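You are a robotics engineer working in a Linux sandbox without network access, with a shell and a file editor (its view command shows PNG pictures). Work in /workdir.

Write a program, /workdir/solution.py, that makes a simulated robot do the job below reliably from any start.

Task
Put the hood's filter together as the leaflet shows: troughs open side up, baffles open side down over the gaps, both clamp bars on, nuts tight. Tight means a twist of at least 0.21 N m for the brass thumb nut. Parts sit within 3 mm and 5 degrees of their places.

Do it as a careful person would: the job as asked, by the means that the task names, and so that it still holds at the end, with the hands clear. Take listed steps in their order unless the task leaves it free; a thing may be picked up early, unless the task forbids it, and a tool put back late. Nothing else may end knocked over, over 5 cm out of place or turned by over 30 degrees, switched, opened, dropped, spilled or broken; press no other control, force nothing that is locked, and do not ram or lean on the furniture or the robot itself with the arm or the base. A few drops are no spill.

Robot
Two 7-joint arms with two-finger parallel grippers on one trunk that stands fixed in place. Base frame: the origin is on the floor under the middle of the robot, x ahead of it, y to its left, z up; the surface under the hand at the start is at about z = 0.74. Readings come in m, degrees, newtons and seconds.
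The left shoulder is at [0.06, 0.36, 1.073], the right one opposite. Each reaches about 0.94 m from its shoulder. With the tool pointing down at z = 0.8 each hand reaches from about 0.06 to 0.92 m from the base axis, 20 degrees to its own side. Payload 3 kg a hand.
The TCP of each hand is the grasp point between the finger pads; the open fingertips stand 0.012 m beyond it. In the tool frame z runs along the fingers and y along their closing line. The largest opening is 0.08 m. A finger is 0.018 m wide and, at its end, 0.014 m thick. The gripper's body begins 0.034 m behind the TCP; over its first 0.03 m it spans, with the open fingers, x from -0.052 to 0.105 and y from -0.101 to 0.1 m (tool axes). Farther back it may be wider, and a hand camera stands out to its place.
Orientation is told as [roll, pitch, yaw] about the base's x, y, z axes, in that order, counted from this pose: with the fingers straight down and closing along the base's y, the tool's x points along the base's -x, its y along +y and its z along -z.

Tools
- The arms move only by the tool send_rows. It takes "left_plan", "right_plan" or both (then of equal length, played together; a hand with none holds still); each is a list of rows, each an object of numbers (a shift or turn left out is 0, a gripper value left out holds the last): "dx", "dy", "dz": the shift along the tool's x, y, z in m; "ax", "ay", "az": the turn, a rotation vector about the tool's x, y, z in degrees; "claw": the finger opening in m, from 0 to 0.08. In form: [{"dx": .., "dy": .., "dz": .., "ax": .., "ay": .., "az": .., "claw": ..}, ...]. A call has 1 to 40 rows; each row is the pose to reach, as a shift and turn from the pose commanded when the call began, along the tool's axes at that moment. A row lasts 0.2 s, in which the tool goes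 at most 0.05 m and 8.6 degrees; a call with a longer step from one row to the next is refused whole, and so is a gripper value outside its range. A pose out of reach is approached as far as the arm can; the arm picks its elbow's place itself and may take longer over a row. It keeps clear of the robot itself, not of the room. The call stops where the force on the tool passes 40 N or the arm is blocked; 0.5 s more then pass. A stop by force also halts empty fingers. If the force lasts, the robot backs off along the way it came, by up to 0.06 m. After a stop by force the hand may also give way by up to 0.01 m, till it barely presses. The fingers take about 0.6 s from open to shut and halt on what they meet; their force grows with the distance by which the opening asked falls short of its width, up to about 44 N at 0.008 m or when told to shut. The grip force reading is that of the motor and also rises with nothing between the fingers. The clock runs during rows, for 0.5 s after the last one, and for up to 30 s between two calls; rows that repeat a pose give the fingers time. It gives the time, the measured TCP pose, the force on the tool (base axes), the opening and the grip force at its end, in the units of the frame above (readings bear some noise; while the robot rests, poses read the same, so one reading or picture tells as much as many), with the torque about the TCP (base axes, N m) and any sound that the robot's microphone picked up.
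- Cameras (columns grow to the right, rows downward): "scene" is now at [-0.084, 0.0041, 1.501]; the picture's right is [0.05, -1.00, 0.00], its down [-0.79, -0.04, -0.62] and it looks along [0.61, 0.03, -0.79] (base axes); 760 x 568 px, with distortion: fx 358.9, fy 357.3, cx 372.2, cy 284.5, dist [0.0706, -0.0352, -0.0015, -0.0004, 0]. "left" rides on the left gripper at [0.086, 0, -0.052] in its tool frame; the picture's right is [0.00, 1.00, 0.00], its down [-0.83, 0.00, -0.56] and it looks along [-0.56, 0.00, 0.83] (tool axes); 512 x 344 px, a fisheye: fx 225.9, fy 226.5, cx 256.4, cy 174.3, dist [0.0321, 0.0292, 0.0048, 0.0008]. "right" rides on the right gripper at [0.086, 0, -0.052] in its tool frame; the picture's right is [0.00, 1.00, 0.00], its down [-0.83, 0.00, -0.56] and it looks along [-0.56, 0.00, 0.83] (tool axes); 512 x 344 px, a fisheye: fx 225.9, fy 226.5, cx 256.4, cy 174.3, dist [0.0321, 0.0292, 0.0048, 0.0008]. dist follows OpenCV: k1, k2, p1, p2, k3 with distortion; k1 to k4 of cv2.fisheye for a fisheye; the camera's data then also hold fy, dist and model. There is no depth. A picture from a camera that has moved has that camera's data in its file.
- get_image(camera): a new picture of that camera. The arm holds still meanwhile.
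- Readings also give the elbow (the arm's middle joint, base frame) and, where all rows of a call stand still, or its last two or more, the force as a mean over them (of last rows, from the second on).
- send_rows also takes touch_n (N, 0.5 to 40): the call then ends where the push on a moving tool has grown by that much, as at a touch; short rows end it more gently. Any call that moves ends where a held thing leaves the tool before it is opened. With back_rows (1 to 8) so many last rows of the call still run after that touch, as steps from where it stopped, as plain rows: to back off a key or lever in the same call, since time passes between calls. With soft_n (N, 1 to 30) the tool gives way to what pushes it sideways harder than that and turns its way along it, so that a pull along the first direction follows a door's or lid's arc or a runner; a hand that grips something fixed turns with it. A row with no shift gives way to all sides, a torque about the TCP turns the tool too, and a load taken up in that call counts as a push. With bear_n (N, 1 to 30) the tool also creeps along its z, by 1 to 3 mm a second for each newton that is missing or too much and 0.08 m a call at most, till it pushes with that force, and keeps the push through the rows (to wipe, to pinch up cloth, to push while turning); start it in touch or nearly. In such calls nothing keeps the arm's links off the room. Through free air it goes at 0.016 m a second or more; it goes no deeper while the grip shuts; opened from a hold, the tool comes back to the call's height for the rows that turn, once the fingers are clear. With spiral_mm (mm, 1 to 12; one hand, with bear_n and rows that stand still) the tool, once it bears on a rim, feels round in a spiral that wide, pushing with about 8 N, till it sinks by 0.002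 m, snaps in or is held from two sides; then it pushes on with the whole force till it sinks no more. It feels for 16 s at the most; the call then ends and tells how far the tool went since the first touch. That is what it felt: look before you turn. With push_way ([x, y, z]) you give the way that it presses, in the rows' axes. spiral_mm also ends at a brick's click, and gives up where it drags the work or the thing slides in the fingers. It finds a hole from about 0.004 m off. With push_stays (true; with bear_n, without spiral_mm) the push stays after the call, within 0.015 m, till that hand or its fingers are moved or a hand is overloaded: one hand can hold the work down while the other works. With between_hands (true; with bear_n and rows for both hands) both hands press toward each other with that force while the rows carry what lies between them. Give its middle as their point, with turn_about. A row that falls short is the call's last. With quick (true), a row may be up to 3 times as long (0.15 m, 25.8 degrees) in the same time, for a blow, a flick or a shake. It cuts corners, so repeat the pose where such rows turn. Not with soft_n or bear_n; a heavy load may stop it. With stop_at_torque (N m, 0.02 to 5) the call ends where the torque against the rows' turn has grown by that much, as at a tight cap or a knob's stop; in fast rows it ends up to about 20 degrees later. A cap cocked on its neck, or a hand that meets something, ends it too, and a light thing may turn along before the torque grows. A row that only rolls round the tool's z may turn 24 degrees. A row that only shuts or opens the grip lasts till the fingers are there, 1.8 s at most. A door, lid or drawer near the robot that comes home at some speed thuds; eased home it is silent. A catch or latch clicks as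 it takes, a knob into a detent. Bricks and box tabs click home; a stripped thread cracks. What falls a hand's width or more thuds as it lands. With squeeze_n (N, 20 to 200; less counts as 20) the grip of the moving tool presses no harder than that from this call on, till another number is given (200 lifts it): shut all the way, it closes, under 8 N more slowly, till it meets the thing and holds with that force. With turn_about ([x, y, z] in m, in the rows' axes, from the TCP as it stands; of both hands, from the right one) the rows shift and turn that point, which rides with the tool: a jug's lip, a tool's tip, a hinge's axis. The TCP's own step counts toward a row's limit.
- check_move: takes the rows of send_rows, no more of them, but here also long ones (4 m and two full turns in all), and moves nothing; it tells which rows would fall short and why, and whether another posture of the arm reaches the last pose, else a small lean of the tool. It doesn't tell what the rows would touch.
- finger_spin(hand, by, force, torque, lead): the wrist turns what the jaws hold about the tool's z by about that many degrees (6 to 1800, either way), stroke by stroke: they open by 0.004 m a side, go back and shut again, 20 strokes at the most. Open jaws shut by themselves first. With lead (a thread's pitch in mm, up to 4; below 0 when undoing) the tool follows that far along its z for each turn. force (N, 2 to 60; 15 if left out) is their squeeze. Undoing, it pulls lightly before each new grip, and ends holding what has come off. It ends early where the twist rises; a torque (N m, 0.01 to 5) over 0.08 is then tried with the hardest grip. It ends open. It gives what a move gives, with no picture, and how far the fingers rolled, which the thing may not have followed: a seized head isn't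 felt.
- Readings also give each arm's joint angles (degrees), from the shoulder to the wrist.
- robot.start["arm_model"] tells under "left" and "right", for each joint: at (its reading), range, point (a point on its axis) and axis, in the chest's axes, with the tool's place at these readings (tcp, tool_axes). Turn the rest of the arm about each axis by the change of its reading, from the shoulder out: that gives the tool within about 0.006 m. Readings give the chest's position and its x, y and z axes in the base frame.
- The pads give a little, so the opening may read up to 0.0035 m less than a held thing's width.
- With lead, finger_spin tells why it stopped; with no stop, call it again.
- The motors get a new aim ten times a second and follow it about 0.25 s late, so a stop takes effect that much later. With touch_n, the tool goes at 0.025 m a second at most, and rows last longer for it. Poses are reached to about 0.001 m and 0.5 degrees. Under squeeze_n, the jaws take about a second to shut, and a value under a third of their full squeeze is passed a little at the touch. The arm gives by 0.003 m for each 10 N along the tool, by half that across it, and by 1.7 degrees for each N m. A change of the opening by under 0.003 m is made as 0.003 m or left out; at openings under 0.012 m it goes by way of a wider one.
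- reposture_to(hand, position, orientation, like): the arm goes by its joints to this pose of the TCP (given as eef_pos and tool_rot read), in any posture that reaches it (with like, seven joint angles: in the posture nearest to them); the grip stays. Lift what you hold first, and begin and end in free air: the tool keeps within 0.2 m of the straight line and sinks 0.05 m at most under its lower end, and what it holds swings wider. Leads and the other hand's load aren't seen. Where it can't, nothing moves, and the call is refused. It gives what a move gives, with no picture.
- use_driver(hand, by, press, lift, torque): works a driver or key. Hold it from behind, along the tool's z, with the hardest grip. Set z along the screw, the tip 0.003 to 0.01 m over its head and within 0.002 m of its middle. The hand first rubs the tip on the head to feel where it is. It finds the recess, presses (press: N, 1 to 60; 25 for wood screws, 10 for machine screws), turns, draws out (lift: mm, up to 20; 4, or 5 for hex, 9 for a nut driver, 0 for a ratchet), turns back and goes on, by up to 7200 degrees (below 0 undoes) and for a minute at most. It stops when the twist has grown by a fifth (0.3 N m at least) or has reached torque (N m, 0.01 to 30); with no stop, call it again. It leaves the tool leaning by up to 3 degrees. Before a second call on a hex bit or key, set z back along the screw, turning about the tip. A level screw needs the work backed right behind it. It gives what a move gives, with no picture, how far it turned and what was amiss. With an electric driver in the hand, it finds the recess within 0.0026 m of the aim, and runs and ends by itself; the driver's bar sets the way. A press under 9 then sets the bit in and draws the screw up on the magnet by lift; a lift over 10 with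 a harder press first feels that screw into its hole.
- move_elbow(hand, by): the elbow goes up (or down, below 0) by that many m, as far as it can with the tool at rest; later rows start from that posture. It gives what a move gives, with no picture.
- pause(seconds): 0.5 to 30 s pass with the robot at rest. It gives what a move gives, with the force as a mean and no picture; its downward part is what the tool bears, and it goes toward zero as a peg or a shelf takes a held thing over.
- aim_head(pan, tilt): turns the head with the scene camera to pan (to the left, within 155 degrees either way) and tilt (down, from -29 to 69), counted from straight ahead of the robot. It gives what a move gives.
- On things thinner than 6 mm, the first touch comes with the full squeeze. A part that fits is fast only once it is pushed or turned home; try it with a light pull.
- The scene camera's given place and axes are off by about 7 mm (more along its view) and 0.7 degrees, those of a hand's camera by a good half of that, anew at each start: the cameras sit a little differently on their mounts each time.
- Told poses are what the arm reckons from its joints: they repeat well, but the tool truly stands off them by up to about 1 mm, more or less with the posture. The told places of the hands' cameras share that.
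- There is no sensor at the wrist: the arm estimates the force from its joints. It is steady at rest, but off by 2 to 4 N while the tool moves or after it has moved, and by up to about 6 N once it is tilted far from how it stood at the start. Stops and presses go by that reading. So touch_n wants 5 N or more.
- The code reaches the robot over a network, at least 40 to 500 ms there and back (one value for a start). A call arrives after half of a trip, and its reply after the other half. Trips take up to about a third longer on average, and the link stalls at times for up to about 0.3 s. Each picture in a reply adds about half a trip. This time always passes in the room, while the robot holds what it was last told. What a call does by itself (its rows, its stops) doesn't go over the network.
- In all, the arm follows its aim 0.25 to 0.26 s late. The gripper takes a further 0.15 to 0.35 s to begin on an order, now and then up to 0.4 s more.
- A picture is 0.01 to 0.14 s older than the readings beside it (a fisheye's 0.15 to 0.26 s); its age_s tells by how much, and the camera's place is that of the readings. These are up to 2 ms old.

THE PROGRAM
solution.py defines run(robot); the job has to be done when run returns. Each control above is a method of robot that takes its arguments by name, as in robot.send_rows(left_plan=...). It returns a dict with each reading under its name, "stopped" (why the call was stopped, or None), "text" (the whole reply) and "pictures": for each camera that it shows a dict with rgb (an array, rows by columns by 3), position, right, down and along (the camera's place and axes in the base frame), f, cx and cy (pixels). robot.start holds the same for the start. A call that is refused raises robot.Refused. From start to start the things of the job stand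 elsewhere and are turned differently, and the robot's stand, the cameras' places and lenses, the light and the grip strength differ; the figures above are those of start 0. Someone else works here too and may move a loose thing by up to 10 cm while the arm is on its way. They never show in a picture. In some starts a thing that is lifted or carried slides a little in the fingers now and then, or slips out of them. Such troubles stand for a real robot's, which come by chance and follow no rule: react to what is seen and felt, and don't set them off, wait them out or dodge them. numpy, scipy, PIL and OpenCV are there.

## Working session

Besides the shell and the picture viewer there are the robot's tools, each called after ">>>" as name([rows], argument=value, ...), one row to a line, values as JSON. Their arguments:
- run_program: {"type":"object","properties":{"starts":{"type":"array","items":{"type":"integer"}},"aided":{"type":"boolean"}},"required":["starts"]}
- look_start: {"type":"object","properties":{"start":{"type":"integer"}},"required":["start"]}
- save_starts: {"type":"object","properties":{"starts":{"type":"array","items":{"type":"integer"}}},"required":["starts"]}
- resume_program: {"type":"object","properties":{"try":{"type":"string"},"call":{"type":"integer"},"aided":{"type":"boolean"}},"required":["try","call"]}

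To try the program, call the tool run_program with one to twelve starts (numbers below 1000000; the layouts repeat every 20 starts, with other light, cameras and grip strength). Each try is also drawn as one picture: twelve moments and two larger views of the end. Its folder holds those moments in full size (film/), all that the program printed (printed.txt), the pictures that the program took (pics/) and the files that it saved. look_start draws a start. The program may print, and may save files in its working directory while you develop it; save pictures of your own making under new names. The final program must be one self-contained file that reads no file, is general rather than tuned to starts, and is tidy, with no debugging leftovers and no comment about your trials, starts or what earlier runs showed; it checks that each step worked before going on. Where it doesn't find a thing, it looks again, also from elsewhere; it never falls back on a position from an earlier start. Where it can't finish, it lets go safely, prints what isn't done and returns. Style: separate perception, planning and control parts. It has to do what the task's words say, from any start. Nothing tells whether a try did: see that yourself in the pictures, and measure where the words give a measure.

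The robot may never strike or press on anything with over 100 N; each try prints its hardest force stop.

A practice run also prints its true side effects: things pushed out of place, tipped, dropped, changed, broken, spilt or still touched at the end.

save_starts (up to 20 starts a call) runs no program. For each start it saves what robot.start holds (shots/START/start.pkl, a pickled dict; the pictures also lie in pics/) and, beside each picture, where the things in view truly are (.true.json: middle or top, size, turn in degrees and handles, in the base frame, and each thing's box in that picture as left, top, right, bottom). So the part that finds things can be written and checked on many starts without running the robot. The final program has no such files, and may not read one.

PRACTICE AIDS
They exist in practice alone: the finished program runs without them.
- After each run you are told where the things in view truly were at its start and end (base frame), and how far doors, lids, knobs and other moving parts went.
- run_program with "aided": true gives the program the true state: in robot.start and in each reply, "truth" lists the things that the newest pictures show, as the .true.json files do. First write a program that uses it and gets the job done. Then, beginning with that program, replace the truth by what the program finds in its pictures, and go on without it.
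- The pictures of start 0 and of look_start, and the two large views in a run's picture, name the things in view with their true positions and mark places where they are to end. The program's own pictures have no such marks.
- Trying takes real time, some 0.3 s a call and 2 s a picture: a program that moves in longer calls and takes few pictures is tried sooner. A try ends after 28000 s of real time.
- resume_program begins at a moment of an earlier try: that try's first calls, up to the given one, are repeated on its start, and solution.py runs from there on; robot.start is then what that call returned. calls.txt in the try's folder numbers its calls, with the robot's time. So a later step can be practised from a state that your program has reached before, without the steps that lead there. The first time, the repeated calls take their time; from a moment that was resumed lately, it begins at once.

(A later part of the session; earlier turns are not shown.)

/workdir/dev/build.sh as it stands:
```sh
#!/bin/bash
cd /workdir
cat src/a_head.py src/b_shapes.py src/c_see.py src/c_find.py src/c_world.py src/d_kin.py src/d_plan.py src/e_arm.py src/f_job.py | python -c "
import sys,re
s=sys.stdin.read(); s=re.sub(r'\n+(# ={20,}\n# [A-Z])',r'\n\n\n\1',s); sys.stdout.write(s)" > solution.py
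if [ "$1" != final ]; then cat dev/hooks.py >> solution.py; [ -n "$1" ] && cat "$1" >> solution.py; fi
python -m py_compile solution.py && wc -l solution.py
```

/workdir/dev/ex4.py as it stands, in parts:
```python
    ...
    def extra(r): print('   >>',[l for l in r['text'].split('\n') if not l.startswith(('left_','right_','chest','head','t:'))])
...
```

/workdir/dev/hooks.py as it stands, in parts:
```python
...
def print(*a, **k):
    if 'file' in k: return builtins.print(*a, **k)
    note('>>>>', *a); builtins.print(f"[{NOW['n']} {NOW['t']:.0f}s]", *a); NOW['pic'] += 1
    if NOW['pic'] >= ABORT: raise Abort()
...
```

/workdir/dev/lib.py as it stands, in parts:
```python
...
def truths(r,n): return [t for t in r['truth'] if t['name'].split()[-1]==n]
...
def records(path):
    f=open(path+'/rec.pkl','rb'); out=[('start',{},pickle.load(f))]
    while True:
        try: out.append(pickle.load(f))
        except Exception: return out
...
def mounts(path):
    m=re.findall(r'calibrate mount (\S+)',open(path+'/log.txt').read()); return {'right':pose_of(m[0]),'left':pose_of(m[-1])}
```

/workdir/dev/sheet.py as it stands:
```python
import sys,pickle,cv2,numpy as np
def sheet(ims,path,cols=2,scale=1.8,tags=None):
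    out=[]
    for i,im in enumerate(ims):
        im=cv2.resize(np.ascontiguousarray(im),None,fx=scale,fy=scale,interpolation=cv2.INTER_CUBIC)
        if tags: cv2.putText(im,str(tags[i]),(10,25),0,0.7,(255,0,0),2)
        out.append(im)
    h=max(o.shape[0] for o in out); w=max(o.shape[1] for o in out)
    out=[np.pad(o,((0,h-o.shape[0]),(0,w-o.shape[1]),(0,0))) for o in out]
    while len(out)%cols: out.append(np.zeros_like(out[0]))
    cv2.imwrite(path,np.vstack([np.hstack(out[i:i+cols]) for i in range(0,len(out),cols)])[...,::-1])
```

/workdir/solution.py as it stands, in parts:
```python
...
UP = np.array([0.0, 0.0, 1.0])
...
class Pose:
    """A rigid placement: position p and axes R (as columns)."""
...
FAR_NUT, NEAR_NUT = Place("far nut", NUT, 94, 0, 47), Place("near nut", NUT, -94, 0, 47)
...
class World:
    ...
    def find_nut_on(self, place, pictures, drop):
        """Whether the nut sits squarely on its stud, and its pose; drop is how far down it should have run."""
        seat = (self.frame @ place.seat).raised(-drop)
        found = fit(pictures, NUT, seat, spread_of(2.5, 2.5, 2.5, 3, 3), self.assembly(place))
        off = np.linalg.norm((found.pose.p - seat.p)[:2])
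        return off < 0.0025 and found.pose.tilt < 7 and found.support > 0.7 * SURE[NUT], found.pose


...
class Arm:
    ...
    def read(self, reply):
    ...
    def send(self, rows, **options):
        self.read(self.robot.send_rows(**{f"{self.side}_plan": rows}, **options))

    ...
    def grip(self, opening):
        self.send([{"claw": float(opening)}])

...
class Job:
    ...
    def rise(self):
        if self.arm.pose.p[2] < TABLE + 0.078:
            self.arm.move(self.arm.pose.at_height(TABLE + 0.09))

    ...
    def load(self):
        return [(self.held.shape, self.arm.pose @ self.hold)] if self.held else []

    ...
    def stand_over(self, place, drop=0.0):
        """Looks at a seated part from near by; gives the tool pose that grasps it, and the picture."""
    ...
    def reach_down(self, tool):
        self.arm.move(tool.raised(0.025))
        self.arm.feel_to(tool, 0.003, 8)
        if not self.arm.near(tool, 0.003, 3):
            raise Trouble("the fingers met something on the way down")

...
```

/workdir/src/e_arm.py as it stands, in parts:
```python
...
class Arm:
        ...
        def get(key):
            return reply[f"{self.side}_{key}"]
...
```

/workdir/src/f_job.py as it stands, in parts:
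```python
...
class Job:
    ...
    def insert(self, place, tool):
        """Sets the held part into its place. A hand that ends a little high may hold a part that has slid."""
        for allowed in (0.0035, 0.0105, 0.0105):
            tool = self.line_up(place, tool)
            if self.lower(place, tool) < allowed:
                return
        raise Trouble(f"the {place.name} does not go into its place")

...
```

View /workdir/tmp/a.png

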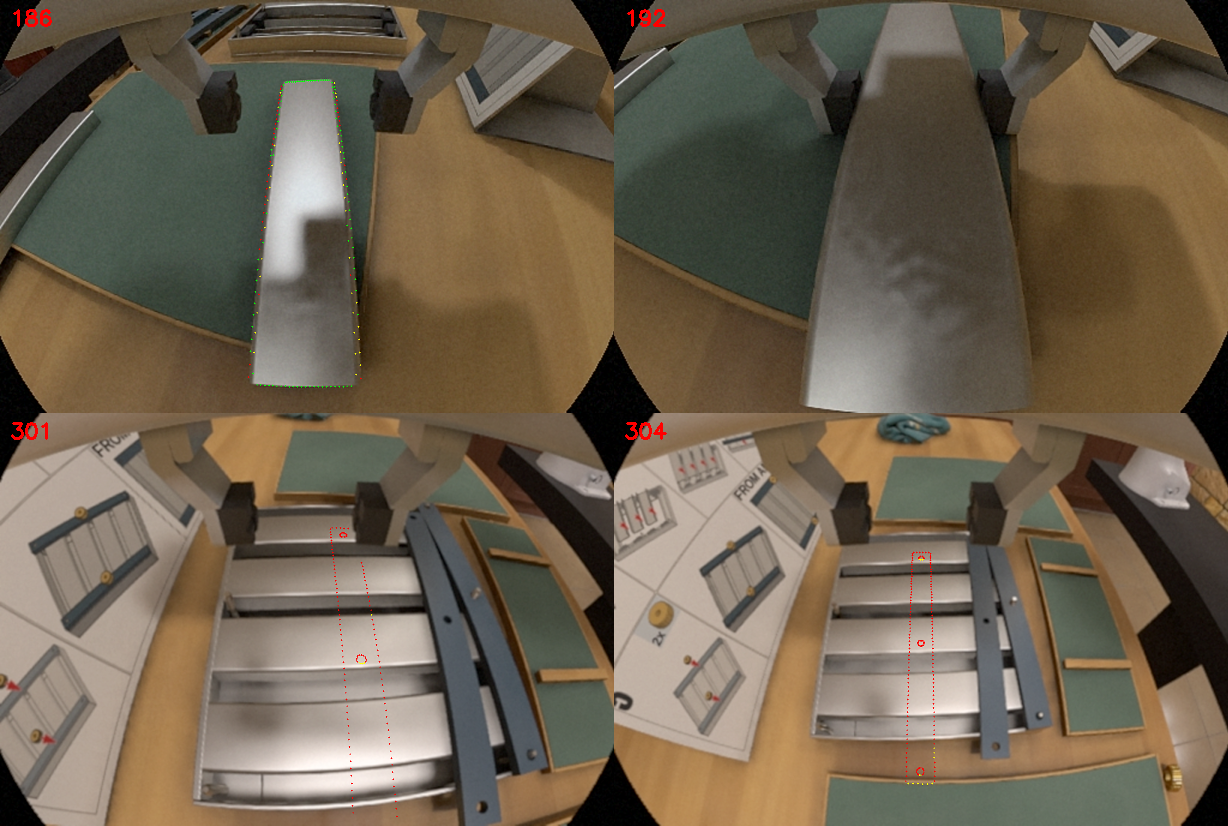

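```bash
cd /workdir && sed -n 412,426p runs/014_start13/calls.txt | cut -c1-150; cat dev/resume.py; python - <<'E'
import sys; sys.path.insert(0,'dev')
from lib import *
R=records('runs/014_start13')
for n in range(414,425): print(n,R[n][0],R[n][2].get('t'),R[n][2].get('left_eef_pos'),R[n][2].get('left_tool_rot'))
print(truths(R[423][2],'nut'))
R=records('runs/014_start3')
for n in (186,192): print([ (t['centre'],t['yaw']) for t in truths(R[n][2],'baffle')]); 
print(R[192][2]['pictures']['right']['cy'],R[192][2]['pictures']['right']['fy'],mounts('runs/014_start3')['right'].p)
E
```

```text
412 701.4 s send_rows
413 781.9 s finger_spin
414 783.2 s send_rows
415 784.0 s send_rows
416 786.9 s send_rows
417 788.0 s pause
418 788.2 s get_image
419 789.4 s send_rows
420 790.5 s pause
421 790.6 s get_image
422 795.2 s send_rows
423 796.3 s aim_head
424 796.4 s get_image
425 804.5 s send_rows
426 805.6 s pause
# usage: resume.py run call  -> builds solution.py with the state saved at that call
import sys,pickle,subprocess,numpy as np
run,call=sys.argv[1],int(sys.argv[2])
s=[eval(l.split(' ',1)[1]) for l in open(f'runs/{run}/states.txt') if int(l.split()[0])==call][-1]
s['n']=call; s['arm_model']=pickle.load(open(f'runs/{run}/rec.pkl','rb'))['arm_model']
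def plain(o): return {k:plain(v) for k,v in o.items()} if isinstance(o,dict) else o.tolist() if isinstance(o,np.ndarray) else o
open('tmp/state.py','w').write(f'STATE = {plain(s)!r}\n'+''.join(open(f).read() for f in sys.argv[3:]))
subprocess.run(['dev/build.sh','tmp/state.py'])
414 send_rows 701.4 [0.4188, 0.5584, 0.9809] [0.1, 0.0, 0.0]
415 finger_spin 781.9 [0.4189, 0.5584, 0.9809] [0.1, 0.0, 0.0]
416 send_rows 783.2 [0.4189, 0.5584, 0.9809] [0.1, 0.0, 0.0]
417 send_rows 784.0 [0.419, 0.5584, 0.9809] [0.1, 0.1, 0.0]
418 send_rows 786.9 [0.4189, 0.5584, 0.9809] [0.1, 0.1, 0.0]
419 pause 788.0 [0.4188, 0.5584, 0.9809] [0.1, 0.0, 0.0]
420 get_image None None None
421 send_rows 789.4 [0.4189, 0.5585, 0.9809] [0.1, 0.0, 0.0]
422 pause 790.5 [0.4189, 0.5584, 0.9809] [0.1, 0.0, 0.0]
423 get_image None None None
424 send_rows 795.2 [0.4188, 0.5584, 0.9809] [0.1, 0.0, 0.0]
[{'name': 'brass thumb nut', 'centre': [0.321, 0.376, 0.759], 'size': [0.028, 0.027, 0.014], 'yaw': 164.0, 'tilt': 0, 'foot_top_z': [0.752, 0.766]}, {'name': 'brass thumb nut', 'centre': [0.59, 0.026, 0.781], 'size': [0.028, 0.027, 0.014], 'yaw': 78.0, 'tilt': 0, 'foot_top_z': [0.774, 0.788]}]
[([0.69, -0.256, 0.76], -170.0), ([0.646, 0.178, 0.758], -87.0), ([0.649, 0.118, 0.758], -87.0), ([0.44, -0.294, 0.76], 1.0)]
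[([0.69, -0.257, 0.76], -170.0), ([0.646, 0.178, 0.758], -87.0), ([0.649, 0.118, 0.758], -87.0), ([0.44, -0.294, 0.76], 1.0)]
174.3 226.5 [-0.0003  0.0052  0.0037]
```

```bash
cd /workdir && cat > dev/resume.py <<'E'
# usage: resume.py run call [extra.py]  -> builds solution.py with the last state saved at or before that call
import sys,pickle,subprocess,numpy as np
run,call=sys.argv[1],int(sys.argv[2])
s=[eval(l.split(' ',1)[1]) for l in open(f'runs/{run}/states.txt') if int(l.split()[0])<=call][-1]
s['n']=call; s['arm_model']=pickle.load(open(f'runs/{run}/rec.pkl','rb'))['arm_model']
refused=sum('REFUSED' in l and int(l[1:].split()[0])<=call for l in open(f'runs/{run}/log.txt'))
def plain(o): return {k:plain(v) for k,v in o.items()} if isinstance(o,dict) else o.tolist() if isinstance(o,np.ndarray) else o
open('tmp/state.py','w').write(f'STATE = {plain(s)!r}\n'+''.join(open(f).read() for f in sys.argv[3:]))
subprocess.run(['dev/build.sh','tmp/state.py']); print('resume at call',call-refused)
E
cat > tmp/x_torque.py <<'E'
def experiment(job):
    arm, robot = job.arm, job.robot
    def truth():
        t = robot.get_image(camera=arm.side)['truth']
        return [(x['name'][-5:], x['centre'], x['yaw']) for x in t if x['name'].endswith('frame') or (x['name'].endswith('nut') and x['centre'][2] > .77)]
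    def say(tag, look=False):
        arm.read(robot.pause(seconds=1.0)); r = arm.reply
        builtins.print(tag, 'yaw', r[arm.side + '_tool_rot'][2], 'T', r[arm.side + '_torque'], 'F', r[arm.side + '_ft_force'], 'grip', r[arm.side + '_grip_force'], truth() if look else '')
    tool, pics = job.stand_over(FAR_NUT, 0.006)
    ok, pose = job.world.find_nut_on(FAR_NUT, pics, 0.006)
    tool = Pose(pose.p + 0.0085 * UP, tool.R)
    say('hover', True)
    job.reach_down(tool); say('down'); arm.send([{'claw': 0.0}], squeeze_n=200); say('gripped', True)
    for k in range(12):
        arm.send([{'az': 0.5}]); say(f'step {k}', k % 2 == 1)
    arm.grip(0.038); say('open', True)
    for force in (40, 60):
        arm.read(robot.finger_spin(hand=arm.side, by=180, force=force, torque=0.35, lead=1.0)); builtins.print(force, arm.stopped, arm.reply['t']); say('spun', True)
    job.rise()
Job.run = experiment
E
python dev/resume.py 014_start13 422 tmp/x_torque.py
```

```text
1820 solution.py
resume at call 420
```

>>> resume_program(try="014_start13", call=420, aided=true)

```text
start 13: the program ran to its end; ended at 844 s after 54 calls; force stops 0; side effects: none; picture: runs/015_start13/film.png
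truly, at the start (base frame, m): filter frame middle [0.496, 0.038, 0.761], turned -97.0 degrees; short steel trough middle [0.537, 0.413, 0.759], turned 14.0 degrees; short steel trough middle [0.456, 0.332, 0.759], turned 1.0 degrees; short steel trough middle [0.379, 0.325, 0.759], turned 3.0 degrees; long steel baffle middle [0.58, -0.314, 0.754], turned -175.0 degrees; long steel baffle middle [0.457, -0.273, 0.76], turned 4.0 degrees; long steel baffle middle [0.38, -0.274, 0.76], turned 3.0 degrees; long steel baffle middle [0.303, -0.283, 0.76], turned 2.0 degrees; blue clamp bar middle [0.269, 0.037, 0.764], turned -91.0 degrees; blue clamp bar middle [0.325, 0.036, 0.764], turned -91.0 degrees; brass thumb nut middle [0.321, 0.376, 0.759], turned 164.0 degrees; brass thumb nut middle [0.257, 0.355, 0.759], turned 151.0 degrees; trough board middle [0.418, 0.336, 0.746], turned -89.0 degrees; filter leaflet middle [0.772, 0.046, 0.873], turned -83.0 degrees; baffle board middle [0.419, -0.271, 0.746], turned -86.0 degrees; clamp bar board middle [0.297, 0.037, 0.75], turned -91.0 degrees
truly, at the end (base frame, m): filter frame middle [0.492, 0.038, 0.761], turned -99.0 degrees; short steel trough middle [0.501, 0.097, 0.751], turned 81.0 degrees; short steel trough middle [0.483, -0.022, 0.751], turned 81.0 degrees; short steel trough middle [0.492, 0.038, 0.751], turned 81.0 degrees; long steel baffle middle [0.478, -0.051, 0.759], turned 81.0 degrees; long steel baffle middle [0.495, 0.068, 0.766], turned -99.0 degrees; long steel baffle middle [0.38, -0.183, 0.76], turned -18.0 degrees; long steel baffle middle [0.307, -0.283, 0.76], turned 1.0 degrees; blue clamp bar middle [0.585, 0.024, 0.771], turned -99.0 degrees; blue clamp bar middle [0.325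, 0.036, 0.764], turned -91.0 degrees; brass thumb nut middle [0.321, 0.376, 0.759], turned 164.0 degrees; brass thumb nut middle [0.584, 0.024, 0.782], turned 18.0 degrees; filter leaflet middle [0.772, 0.046, 0.873], turned -83.0 degrees; clamp bar board middle [0.297, 0.037, 0.75], turned -91.0 degrees; trough board middle [0.418, 0.336, 0.746], turned -89.0 degrees; baffle board middle [0.419, -0.271, 0.746], turned -86.0 degrees
hover yaw -8.9 T [-0.02, 0.15, -0.16] F [1.8, -1.0, 0.9] grip 0.1 [('frame', [0.492, 0.038, 0.761], -99.0), ('b nut', [0.584, 0.024, 0.782], 29.0)]
down yaw -8.9 T [-0.05, -0.04, 0.1] F [1.9, -1.2, 0.4] grip 0.0 
gripped yaw -8.8 T [-0.06, -0.06, 0.15] F [0.5, -2.5, 1.3] grip 35.2 [('frame', [0.492, 0.038, 0.761], -99.0), ('b nut', [0.584, 0.024, 0.782], 29.0)]
step 0 yaw -8.7 T [0.0, -0.05, 0.12] F [1.1, -2.3, 0.8] grip 34.9 
step 1 yaw -9.5 T [-0.01, -0.21, 0.27] F [1.3, -1.5, 0.0] grip 35.0 [('frame', [0.492, 0.038, 0.761], -99.0), ('b nut', [0.584, 0.024, 0.782], 29.0)]
step 2 yaw -9.8 T [0.19, -0.22, 0.21] F [1.2, -2.0, -0.1] grip 35.2 
step 3 yaw -10.6 T [0.02, -0.35, 0.26] F [0.0, -1.4, 0.6] grip 34.8 [('frame', [0.492, 0.038, 0.761], -99.0), ('b nut', [0.584, 0.024, 0.782], 28.0)]
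step 4 yaw -10.9 T [0.12, -0.39, 0.19] F [0.0, -1.3, 1.1] grip 35.4 
step 5 yaw -11.2 T [-0.1, -0.17, 0.15] F [1.4, -0.3, 1.1] grip 35.6 [('frame', [0.492, 0.038, 0.761], -99.0), ('b nut', [0.584, 0.024, 0.782], 27.0)]
step 6 yaw -11.9 T [-0.01, -0.28, 0.28] F [-1.7, -2.5, 2.9] grip 34.9 
step 7 yaw -12.2 T [-0.06, -0.34, 0.16] F [1.2, -0.1, 1.1] grip 35.0 [('frame', [0.492, 0.038, 0.761], -99.0), ('b nut', [0.584, 0.024, 0.782], 26.0)]
step 8 yaw -13.0 T [-0.06, -0.24, 0.22] F [1.7, 0.2, 0.0] grip 34.9 
step 9 yaw -13.3 T [0.01, -0.32, 0.26] F [-1.4, -1.9, 0.9] grip 35.3 [('frame', [0.492, 0.038, 0.761], -99.0), ('b nut', [0.584, 0.024, 0.782], 25.0)]
step 10 yaw -13.7 T [-0.04, -0.28, 0.25] F [1.2, -0.1, 0.1] grip 35.0 
step 11 yaw -14.4 T [-0.11, -0.28, 0.24] F [0.7, -0.3, 0.0] grip 35.0 [('frame', [0.492, 0.038, 0.761], -99.0), ('b nut', [0.584, 0.024, 0.782], 24.0)]
open yaw -14.5 T [-0.07, -0.1, 0.01] F [1.4, -1.0, 0.6] grip 0.1 [('frame', [0.492, 0.038, 0.761], -99.0), ('b nut', [0.584, 0.024, 0.782], 24.0)]
40 the twist at the wrist rose to the torque asked for 826.3
spun yaw -15.7 T [0.11, -0.22, 0.0] F [0.0, -1.1, -0.6] grip 0.1 [('frame', [0.492, 0.038, 0.761], -99.0), ('b nut', [0.584, 0.024, 0.782], 20.0)]
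60 the twist at the wrist rose to the torque asked for 841.2
spun yaw -18.0 T [0.12, 0.0, -0.1] F [1.5, -1.4, 0.6] grip 0.0 [('frame', [0.492, 0.038, 0.761], -99.0), ('b nut', [0.584, 0.024, 0.782], 18.0)]
```

```bash
cd /workdir && cat > tmp/x_torque.py <<'E'
def experiment(job):
    arm, robot = job.arm, job.robot
    job.world.seated.append(FAR_NUT) if FAR_NUT not in job.world.seated else 0
    def truth():
        t = robot.get_image(camera=arm.side)['truth']
        return [(x['centre'][:2] if x['name'][-1] == 'e' else x['centre'][2], x['yaw']) for x in t if x['name'].endswith('frame') or (x['name'].endswith('nut') and x['centre'][2] > .77)]
    def say(tag, look=False):
        arm.read(robot.pause(seconds=0.5)); r = arm.reply
        builtins.print(tag, r[arm.side + '_tool_rot'][2], 'T', r[arm.side + '_torque'][2], truth() if look else '')
    def over(drop):
        job.rise(); tool, pics = job.stand_over(FAR_NUT, drop)
        ok, pose = job.world.find_nut_on(FAR_NUT, pics, drop)
        job.reach_down(Pose(pose.p + 0.0085 * UP, tool.R))
    def ramp_test(n):
        arm.send([{'claw': 0.0}], squeeze_n=200); say(' gripped')
        arm.send([{'az': -0.3}]); say(' back')
        for k in range(n):
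            arm.send([{'az': 1.0}]); say(f' step', k in (1, n - 1))
        arm.grip(0.038); say(' open')
    def spin(by, torque):
        arm.read(robot.finger_spin(hand=arm.side, by=by, force=40, torque=torque, lead=1.0))
        t = arm.reply['text'].split('\n')
        builtins.print('SPIN', torque, [l for l in t if any(w in l for w in ('rolled', 'stopped', 'sound', 'heard'))]); say('spun', True); arm.grip(0.038)
    over(0.003); spin(1440, 0.35)
    over(0.006); ramp_test(4)
    for torque in (0.35, 0.5, 0.65, 0.8):
        over(0.006); spin(90, torque)
        if torque in (0.5, 0.8): over(0.006); ramp_test(4)
    job.rise()
Job.run = experiment
E
python dev/resume.py 014_start16 359 tmp/x_torque.py; grep -n "^35[5-9] \|^360 " runs/014_start16/calls.txt
```

```text
1830 solution.py
resume at call 359
355:355 582.9 s send_rows
356:356 584.0 s pause
357:357 584.1 s get_image
358:358 586.1 s send_rows
359:359 587.3 s pause
360:360 587.4 s get_image
```

```bash
cd /workdir && cp -r src tmp/src_014 && python - <<'E'
import sys; sys.path.insert(0,'dev')
from lib import *
R=records('runs/015_start13')
for n,(name,k,r) in enumerate(R):
    if name=='finger_spin': print({a:b for a,b in r.items() if not a.startswith(('left','right','chest','head','text','truth','pictures'))})
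R=records('runs/014_start16')
for n,(name,k,r) in enumerate(R):
    if name=='get_image' and k['camera']=='scene': print(n,r['pictures']['scene']['position'],r['pictures']['scene']['along'],R[n-1][2]['head pan, tilt'], r['pictures']['scene']['rgb'].mean((0,1)).round(1))
E
cat dev/t11.py; cat dev/t14.py; head -c 600 runs/014_start16/printed.txt
```

```text
{'stopped': 'the twist at the wrist rose to the torque asked for', 't': 826.3, 'fingers rolled': 1.0, 'strokes': 2}
{'stopped': 'the twist at the wrist rose to the torque asked for', 't': 841.2, 'fingers rolled': 1.0, 'strokes': 2}
4 [-0.0839  0.      1.501 ] [ 6.152e-01  3.000e-04 -7.884e-01] [0.0, 52.0] [96.  75.3 51.6]
28 [-0.0839  0.      1.501 ] [ 6.152e-01  3.000e-04 -7.884e-01] [0.0, 52.0] [93.6 73.4 50.1]
305 [-0.0839  0.      1.501 ] [ 6.152e-01  3.000e-04 -7.884e-01] [0.0, 52.0] [94.8 74.9 51.3]
452 [-0.0839  0.      1.501 ] [ 6.152e-01  3.000e-04 -7.884e-01] [0.0, 52.0] [95.  75.  51.4]
461 [-0.0839  0.      1.501 ] [ 6.152e-01  3.000e-04 -7.884e-01] [0.0, 52.0] [95.  75.  51.4]
470 [-0.0839  0.      1.501 ] [ 6.152e-01  3.000e-04 -7.884e-01] [0.0, 52.0] [95.  75.  51.4]
479 [-0.0839  0.      1.501 ] [ 6.152e-01  3.000e-04 -7.884e-01] [0.0, 52.0] [94.9 75.  51.4]
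488 [-0.0839  0.      1.501 ] [ 6.152e-01  3.000e-04 -7.884e-01] [0.0, 52.0] [94.9 75.  51.3]
from lib import *
ims=[]
def test(p,T,tag):
    t0=time.time(); F=find_frame(p); tf=tpose([t for t in T if t['name']=='filter frame'][0]); off=F.p-tf.p
    L=find_leaflet(p,F); tl=[t for t in T if 'leaflet' in t['name']]
    out=f'{tag} frame {(off[:2]*1000).round()} {F.yaw-tf.yaw:.0f}'
    if L and tl: q=tpose(tl[0]); out+=f' leaf {((q.inv().apply(L.p-off))[:2]*1000).round()} {L.yaw-q.yaw:.0f}'
    elif not L: out+=' NOLEAF'
    for shapes in ((TROUGH,BAFFLE),(BAR,),(NUT,)):
        fd=find_parts(p,shapes,F,L,least=.3); used=set(); good=[];bad=[]
        for sc,sh,pose in fd:
            c=[i for i,t in enumerate(T) if t['name'].split()[-1]==sh.name and np.linalg.norm((pose.p-off)[:2]-t['centre'][:2])<.025]
            if c: used.add(c[0]); good.append(round(sc,2))
            else: bad.append((sh.name[:2],round(sc,2),pose.p[:2].round(2).tolist()))
        miss=[(t['name'].split()[-1],t['centre'][:2]) for i,t in enumerate(T) if t['name'].split()[-1] in [s.name for s in shapes] and i not in used]
        out+=f'\n    {shapes[0].name} min {min(good or [0])} bad {bad[:3]} miss {miss}'
    print(out,round(time.time()-t0,1))
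for s in range(20):
    st=pickle.load(open(f'shots/{s}/start.pkl','rb')); T=json.load(open(f'shots/{s}/pics/000_scene.true.json'))['things']
    p=Picture(st['pictures']['scene']); test(p,T,s)
    if s in (3,10,14,17):
        v=TopView(p,PARTS_PLANE); ims+=[p.sample(p.rgb,v.pixels).astype(np.uint8)[::-1,::-1],(np.dstack([v.layer('brass'),v.layer('steel'),v.layer('blue')])*255).astype(np.uint8)[::-1,::-1]]
sheet(ims,'tmp/a.png',scale=1.5)
from lib import *
class R: pass
import io
for s in [int(a) for a in sys.argv[1:]] or range(20):
    st=pickle.load(open(f'shots/{s}/start.pkl','rb')); T=json.load(open(f'shots/{s}/pics/000_scene.true.json'))['things']
    r=R(); r.start=st; arms=[Arm(r,'left'),Arm(r,'right')]; W=World(); t0=time.time()
    p=scene(st["pictures"]["scene"]); F=find_frame(p); L=find_leaflet(p,F); W.frame=tpose([t for t in T if t['name']=='filter frame'][0]); W.leaflet=L.shifted(W.frame.p-F.p); W.overview=p
    def goto(a,goal,then=()):
        m,a.joints=a.kinematics.route(a.joints,a.pose,way_round(a.side,a.pose,goal,W.leaflet),then); a.pose=goal; return m
    o=f'{s} draw {draw_needed(W)*1000:.0f} home'+''.join(f' {goto(a,a.home):.0f}' for a in arms)
    for t in T:
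        n=t['name'].split()[-1]; sh={'trough':TROUGH,'baffle':BAFFLE,'bar':BAR,'nut':NUT}.get(n)
        if sh:
            q=tpose(t)
            if n=='nut' and t['tilt']>10: q=Pose(q.p,about('z',180)@about('y',t['tilt']))
            W.loose.append(Part(sh,q)); W.loose[-1].examined=True
    for pl in PLACES:
        for _ in range(3):
            P=plan_pick(W,arms,[x for x in W.loose if x.shape is pl.shape],pl)
            if P is None: o+=' NONE'; break
            a=P.arm; g=P.grasp; m1=goto(a,g.hover,[g.tool]); m2=goto(a,P.destination.raised(HOVER),[P.destination]); gap=leaflet_gap(W.leaflet,g.tool)
            o+=f' |{pl.shape.name[:3]} {a.side[0]} {split_yaw(a.side,g.tool.R)[0]:.0f}>{split_yaw(a.side,P.destination.R)[0]:.0f}'+(f' m{m1:.0f},{m2:.0f}' if min(m1,m2)<6 else '')+(f' c{g.cost:.0f}' if g.cost else '')+(f' gap{gap*1000:.0f}' if gap<.02 else '')
            if g.lean is None: W.loose.remove(g.part); break
            o+=f' lean{g.lean:.0f}'; g.part.pose=Pose(P.destination.p*(1,1,0)+.759*UP)
    print(o,f'{time.time()-t0:.0f}s')
[408 879s] Trying again: the far nut does not come tight.
[458 1062s] Trying again: the nut is not where it was seen.
[467 1080s] Trying again: the nut is not where it was seen.
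[476 1099s] Trying again: the nut is not where it was seen.
[485 1118s] Trying again: the nut is not where it was seen.
[494 1138s] Trying again: the nut is not where it was seen.
```

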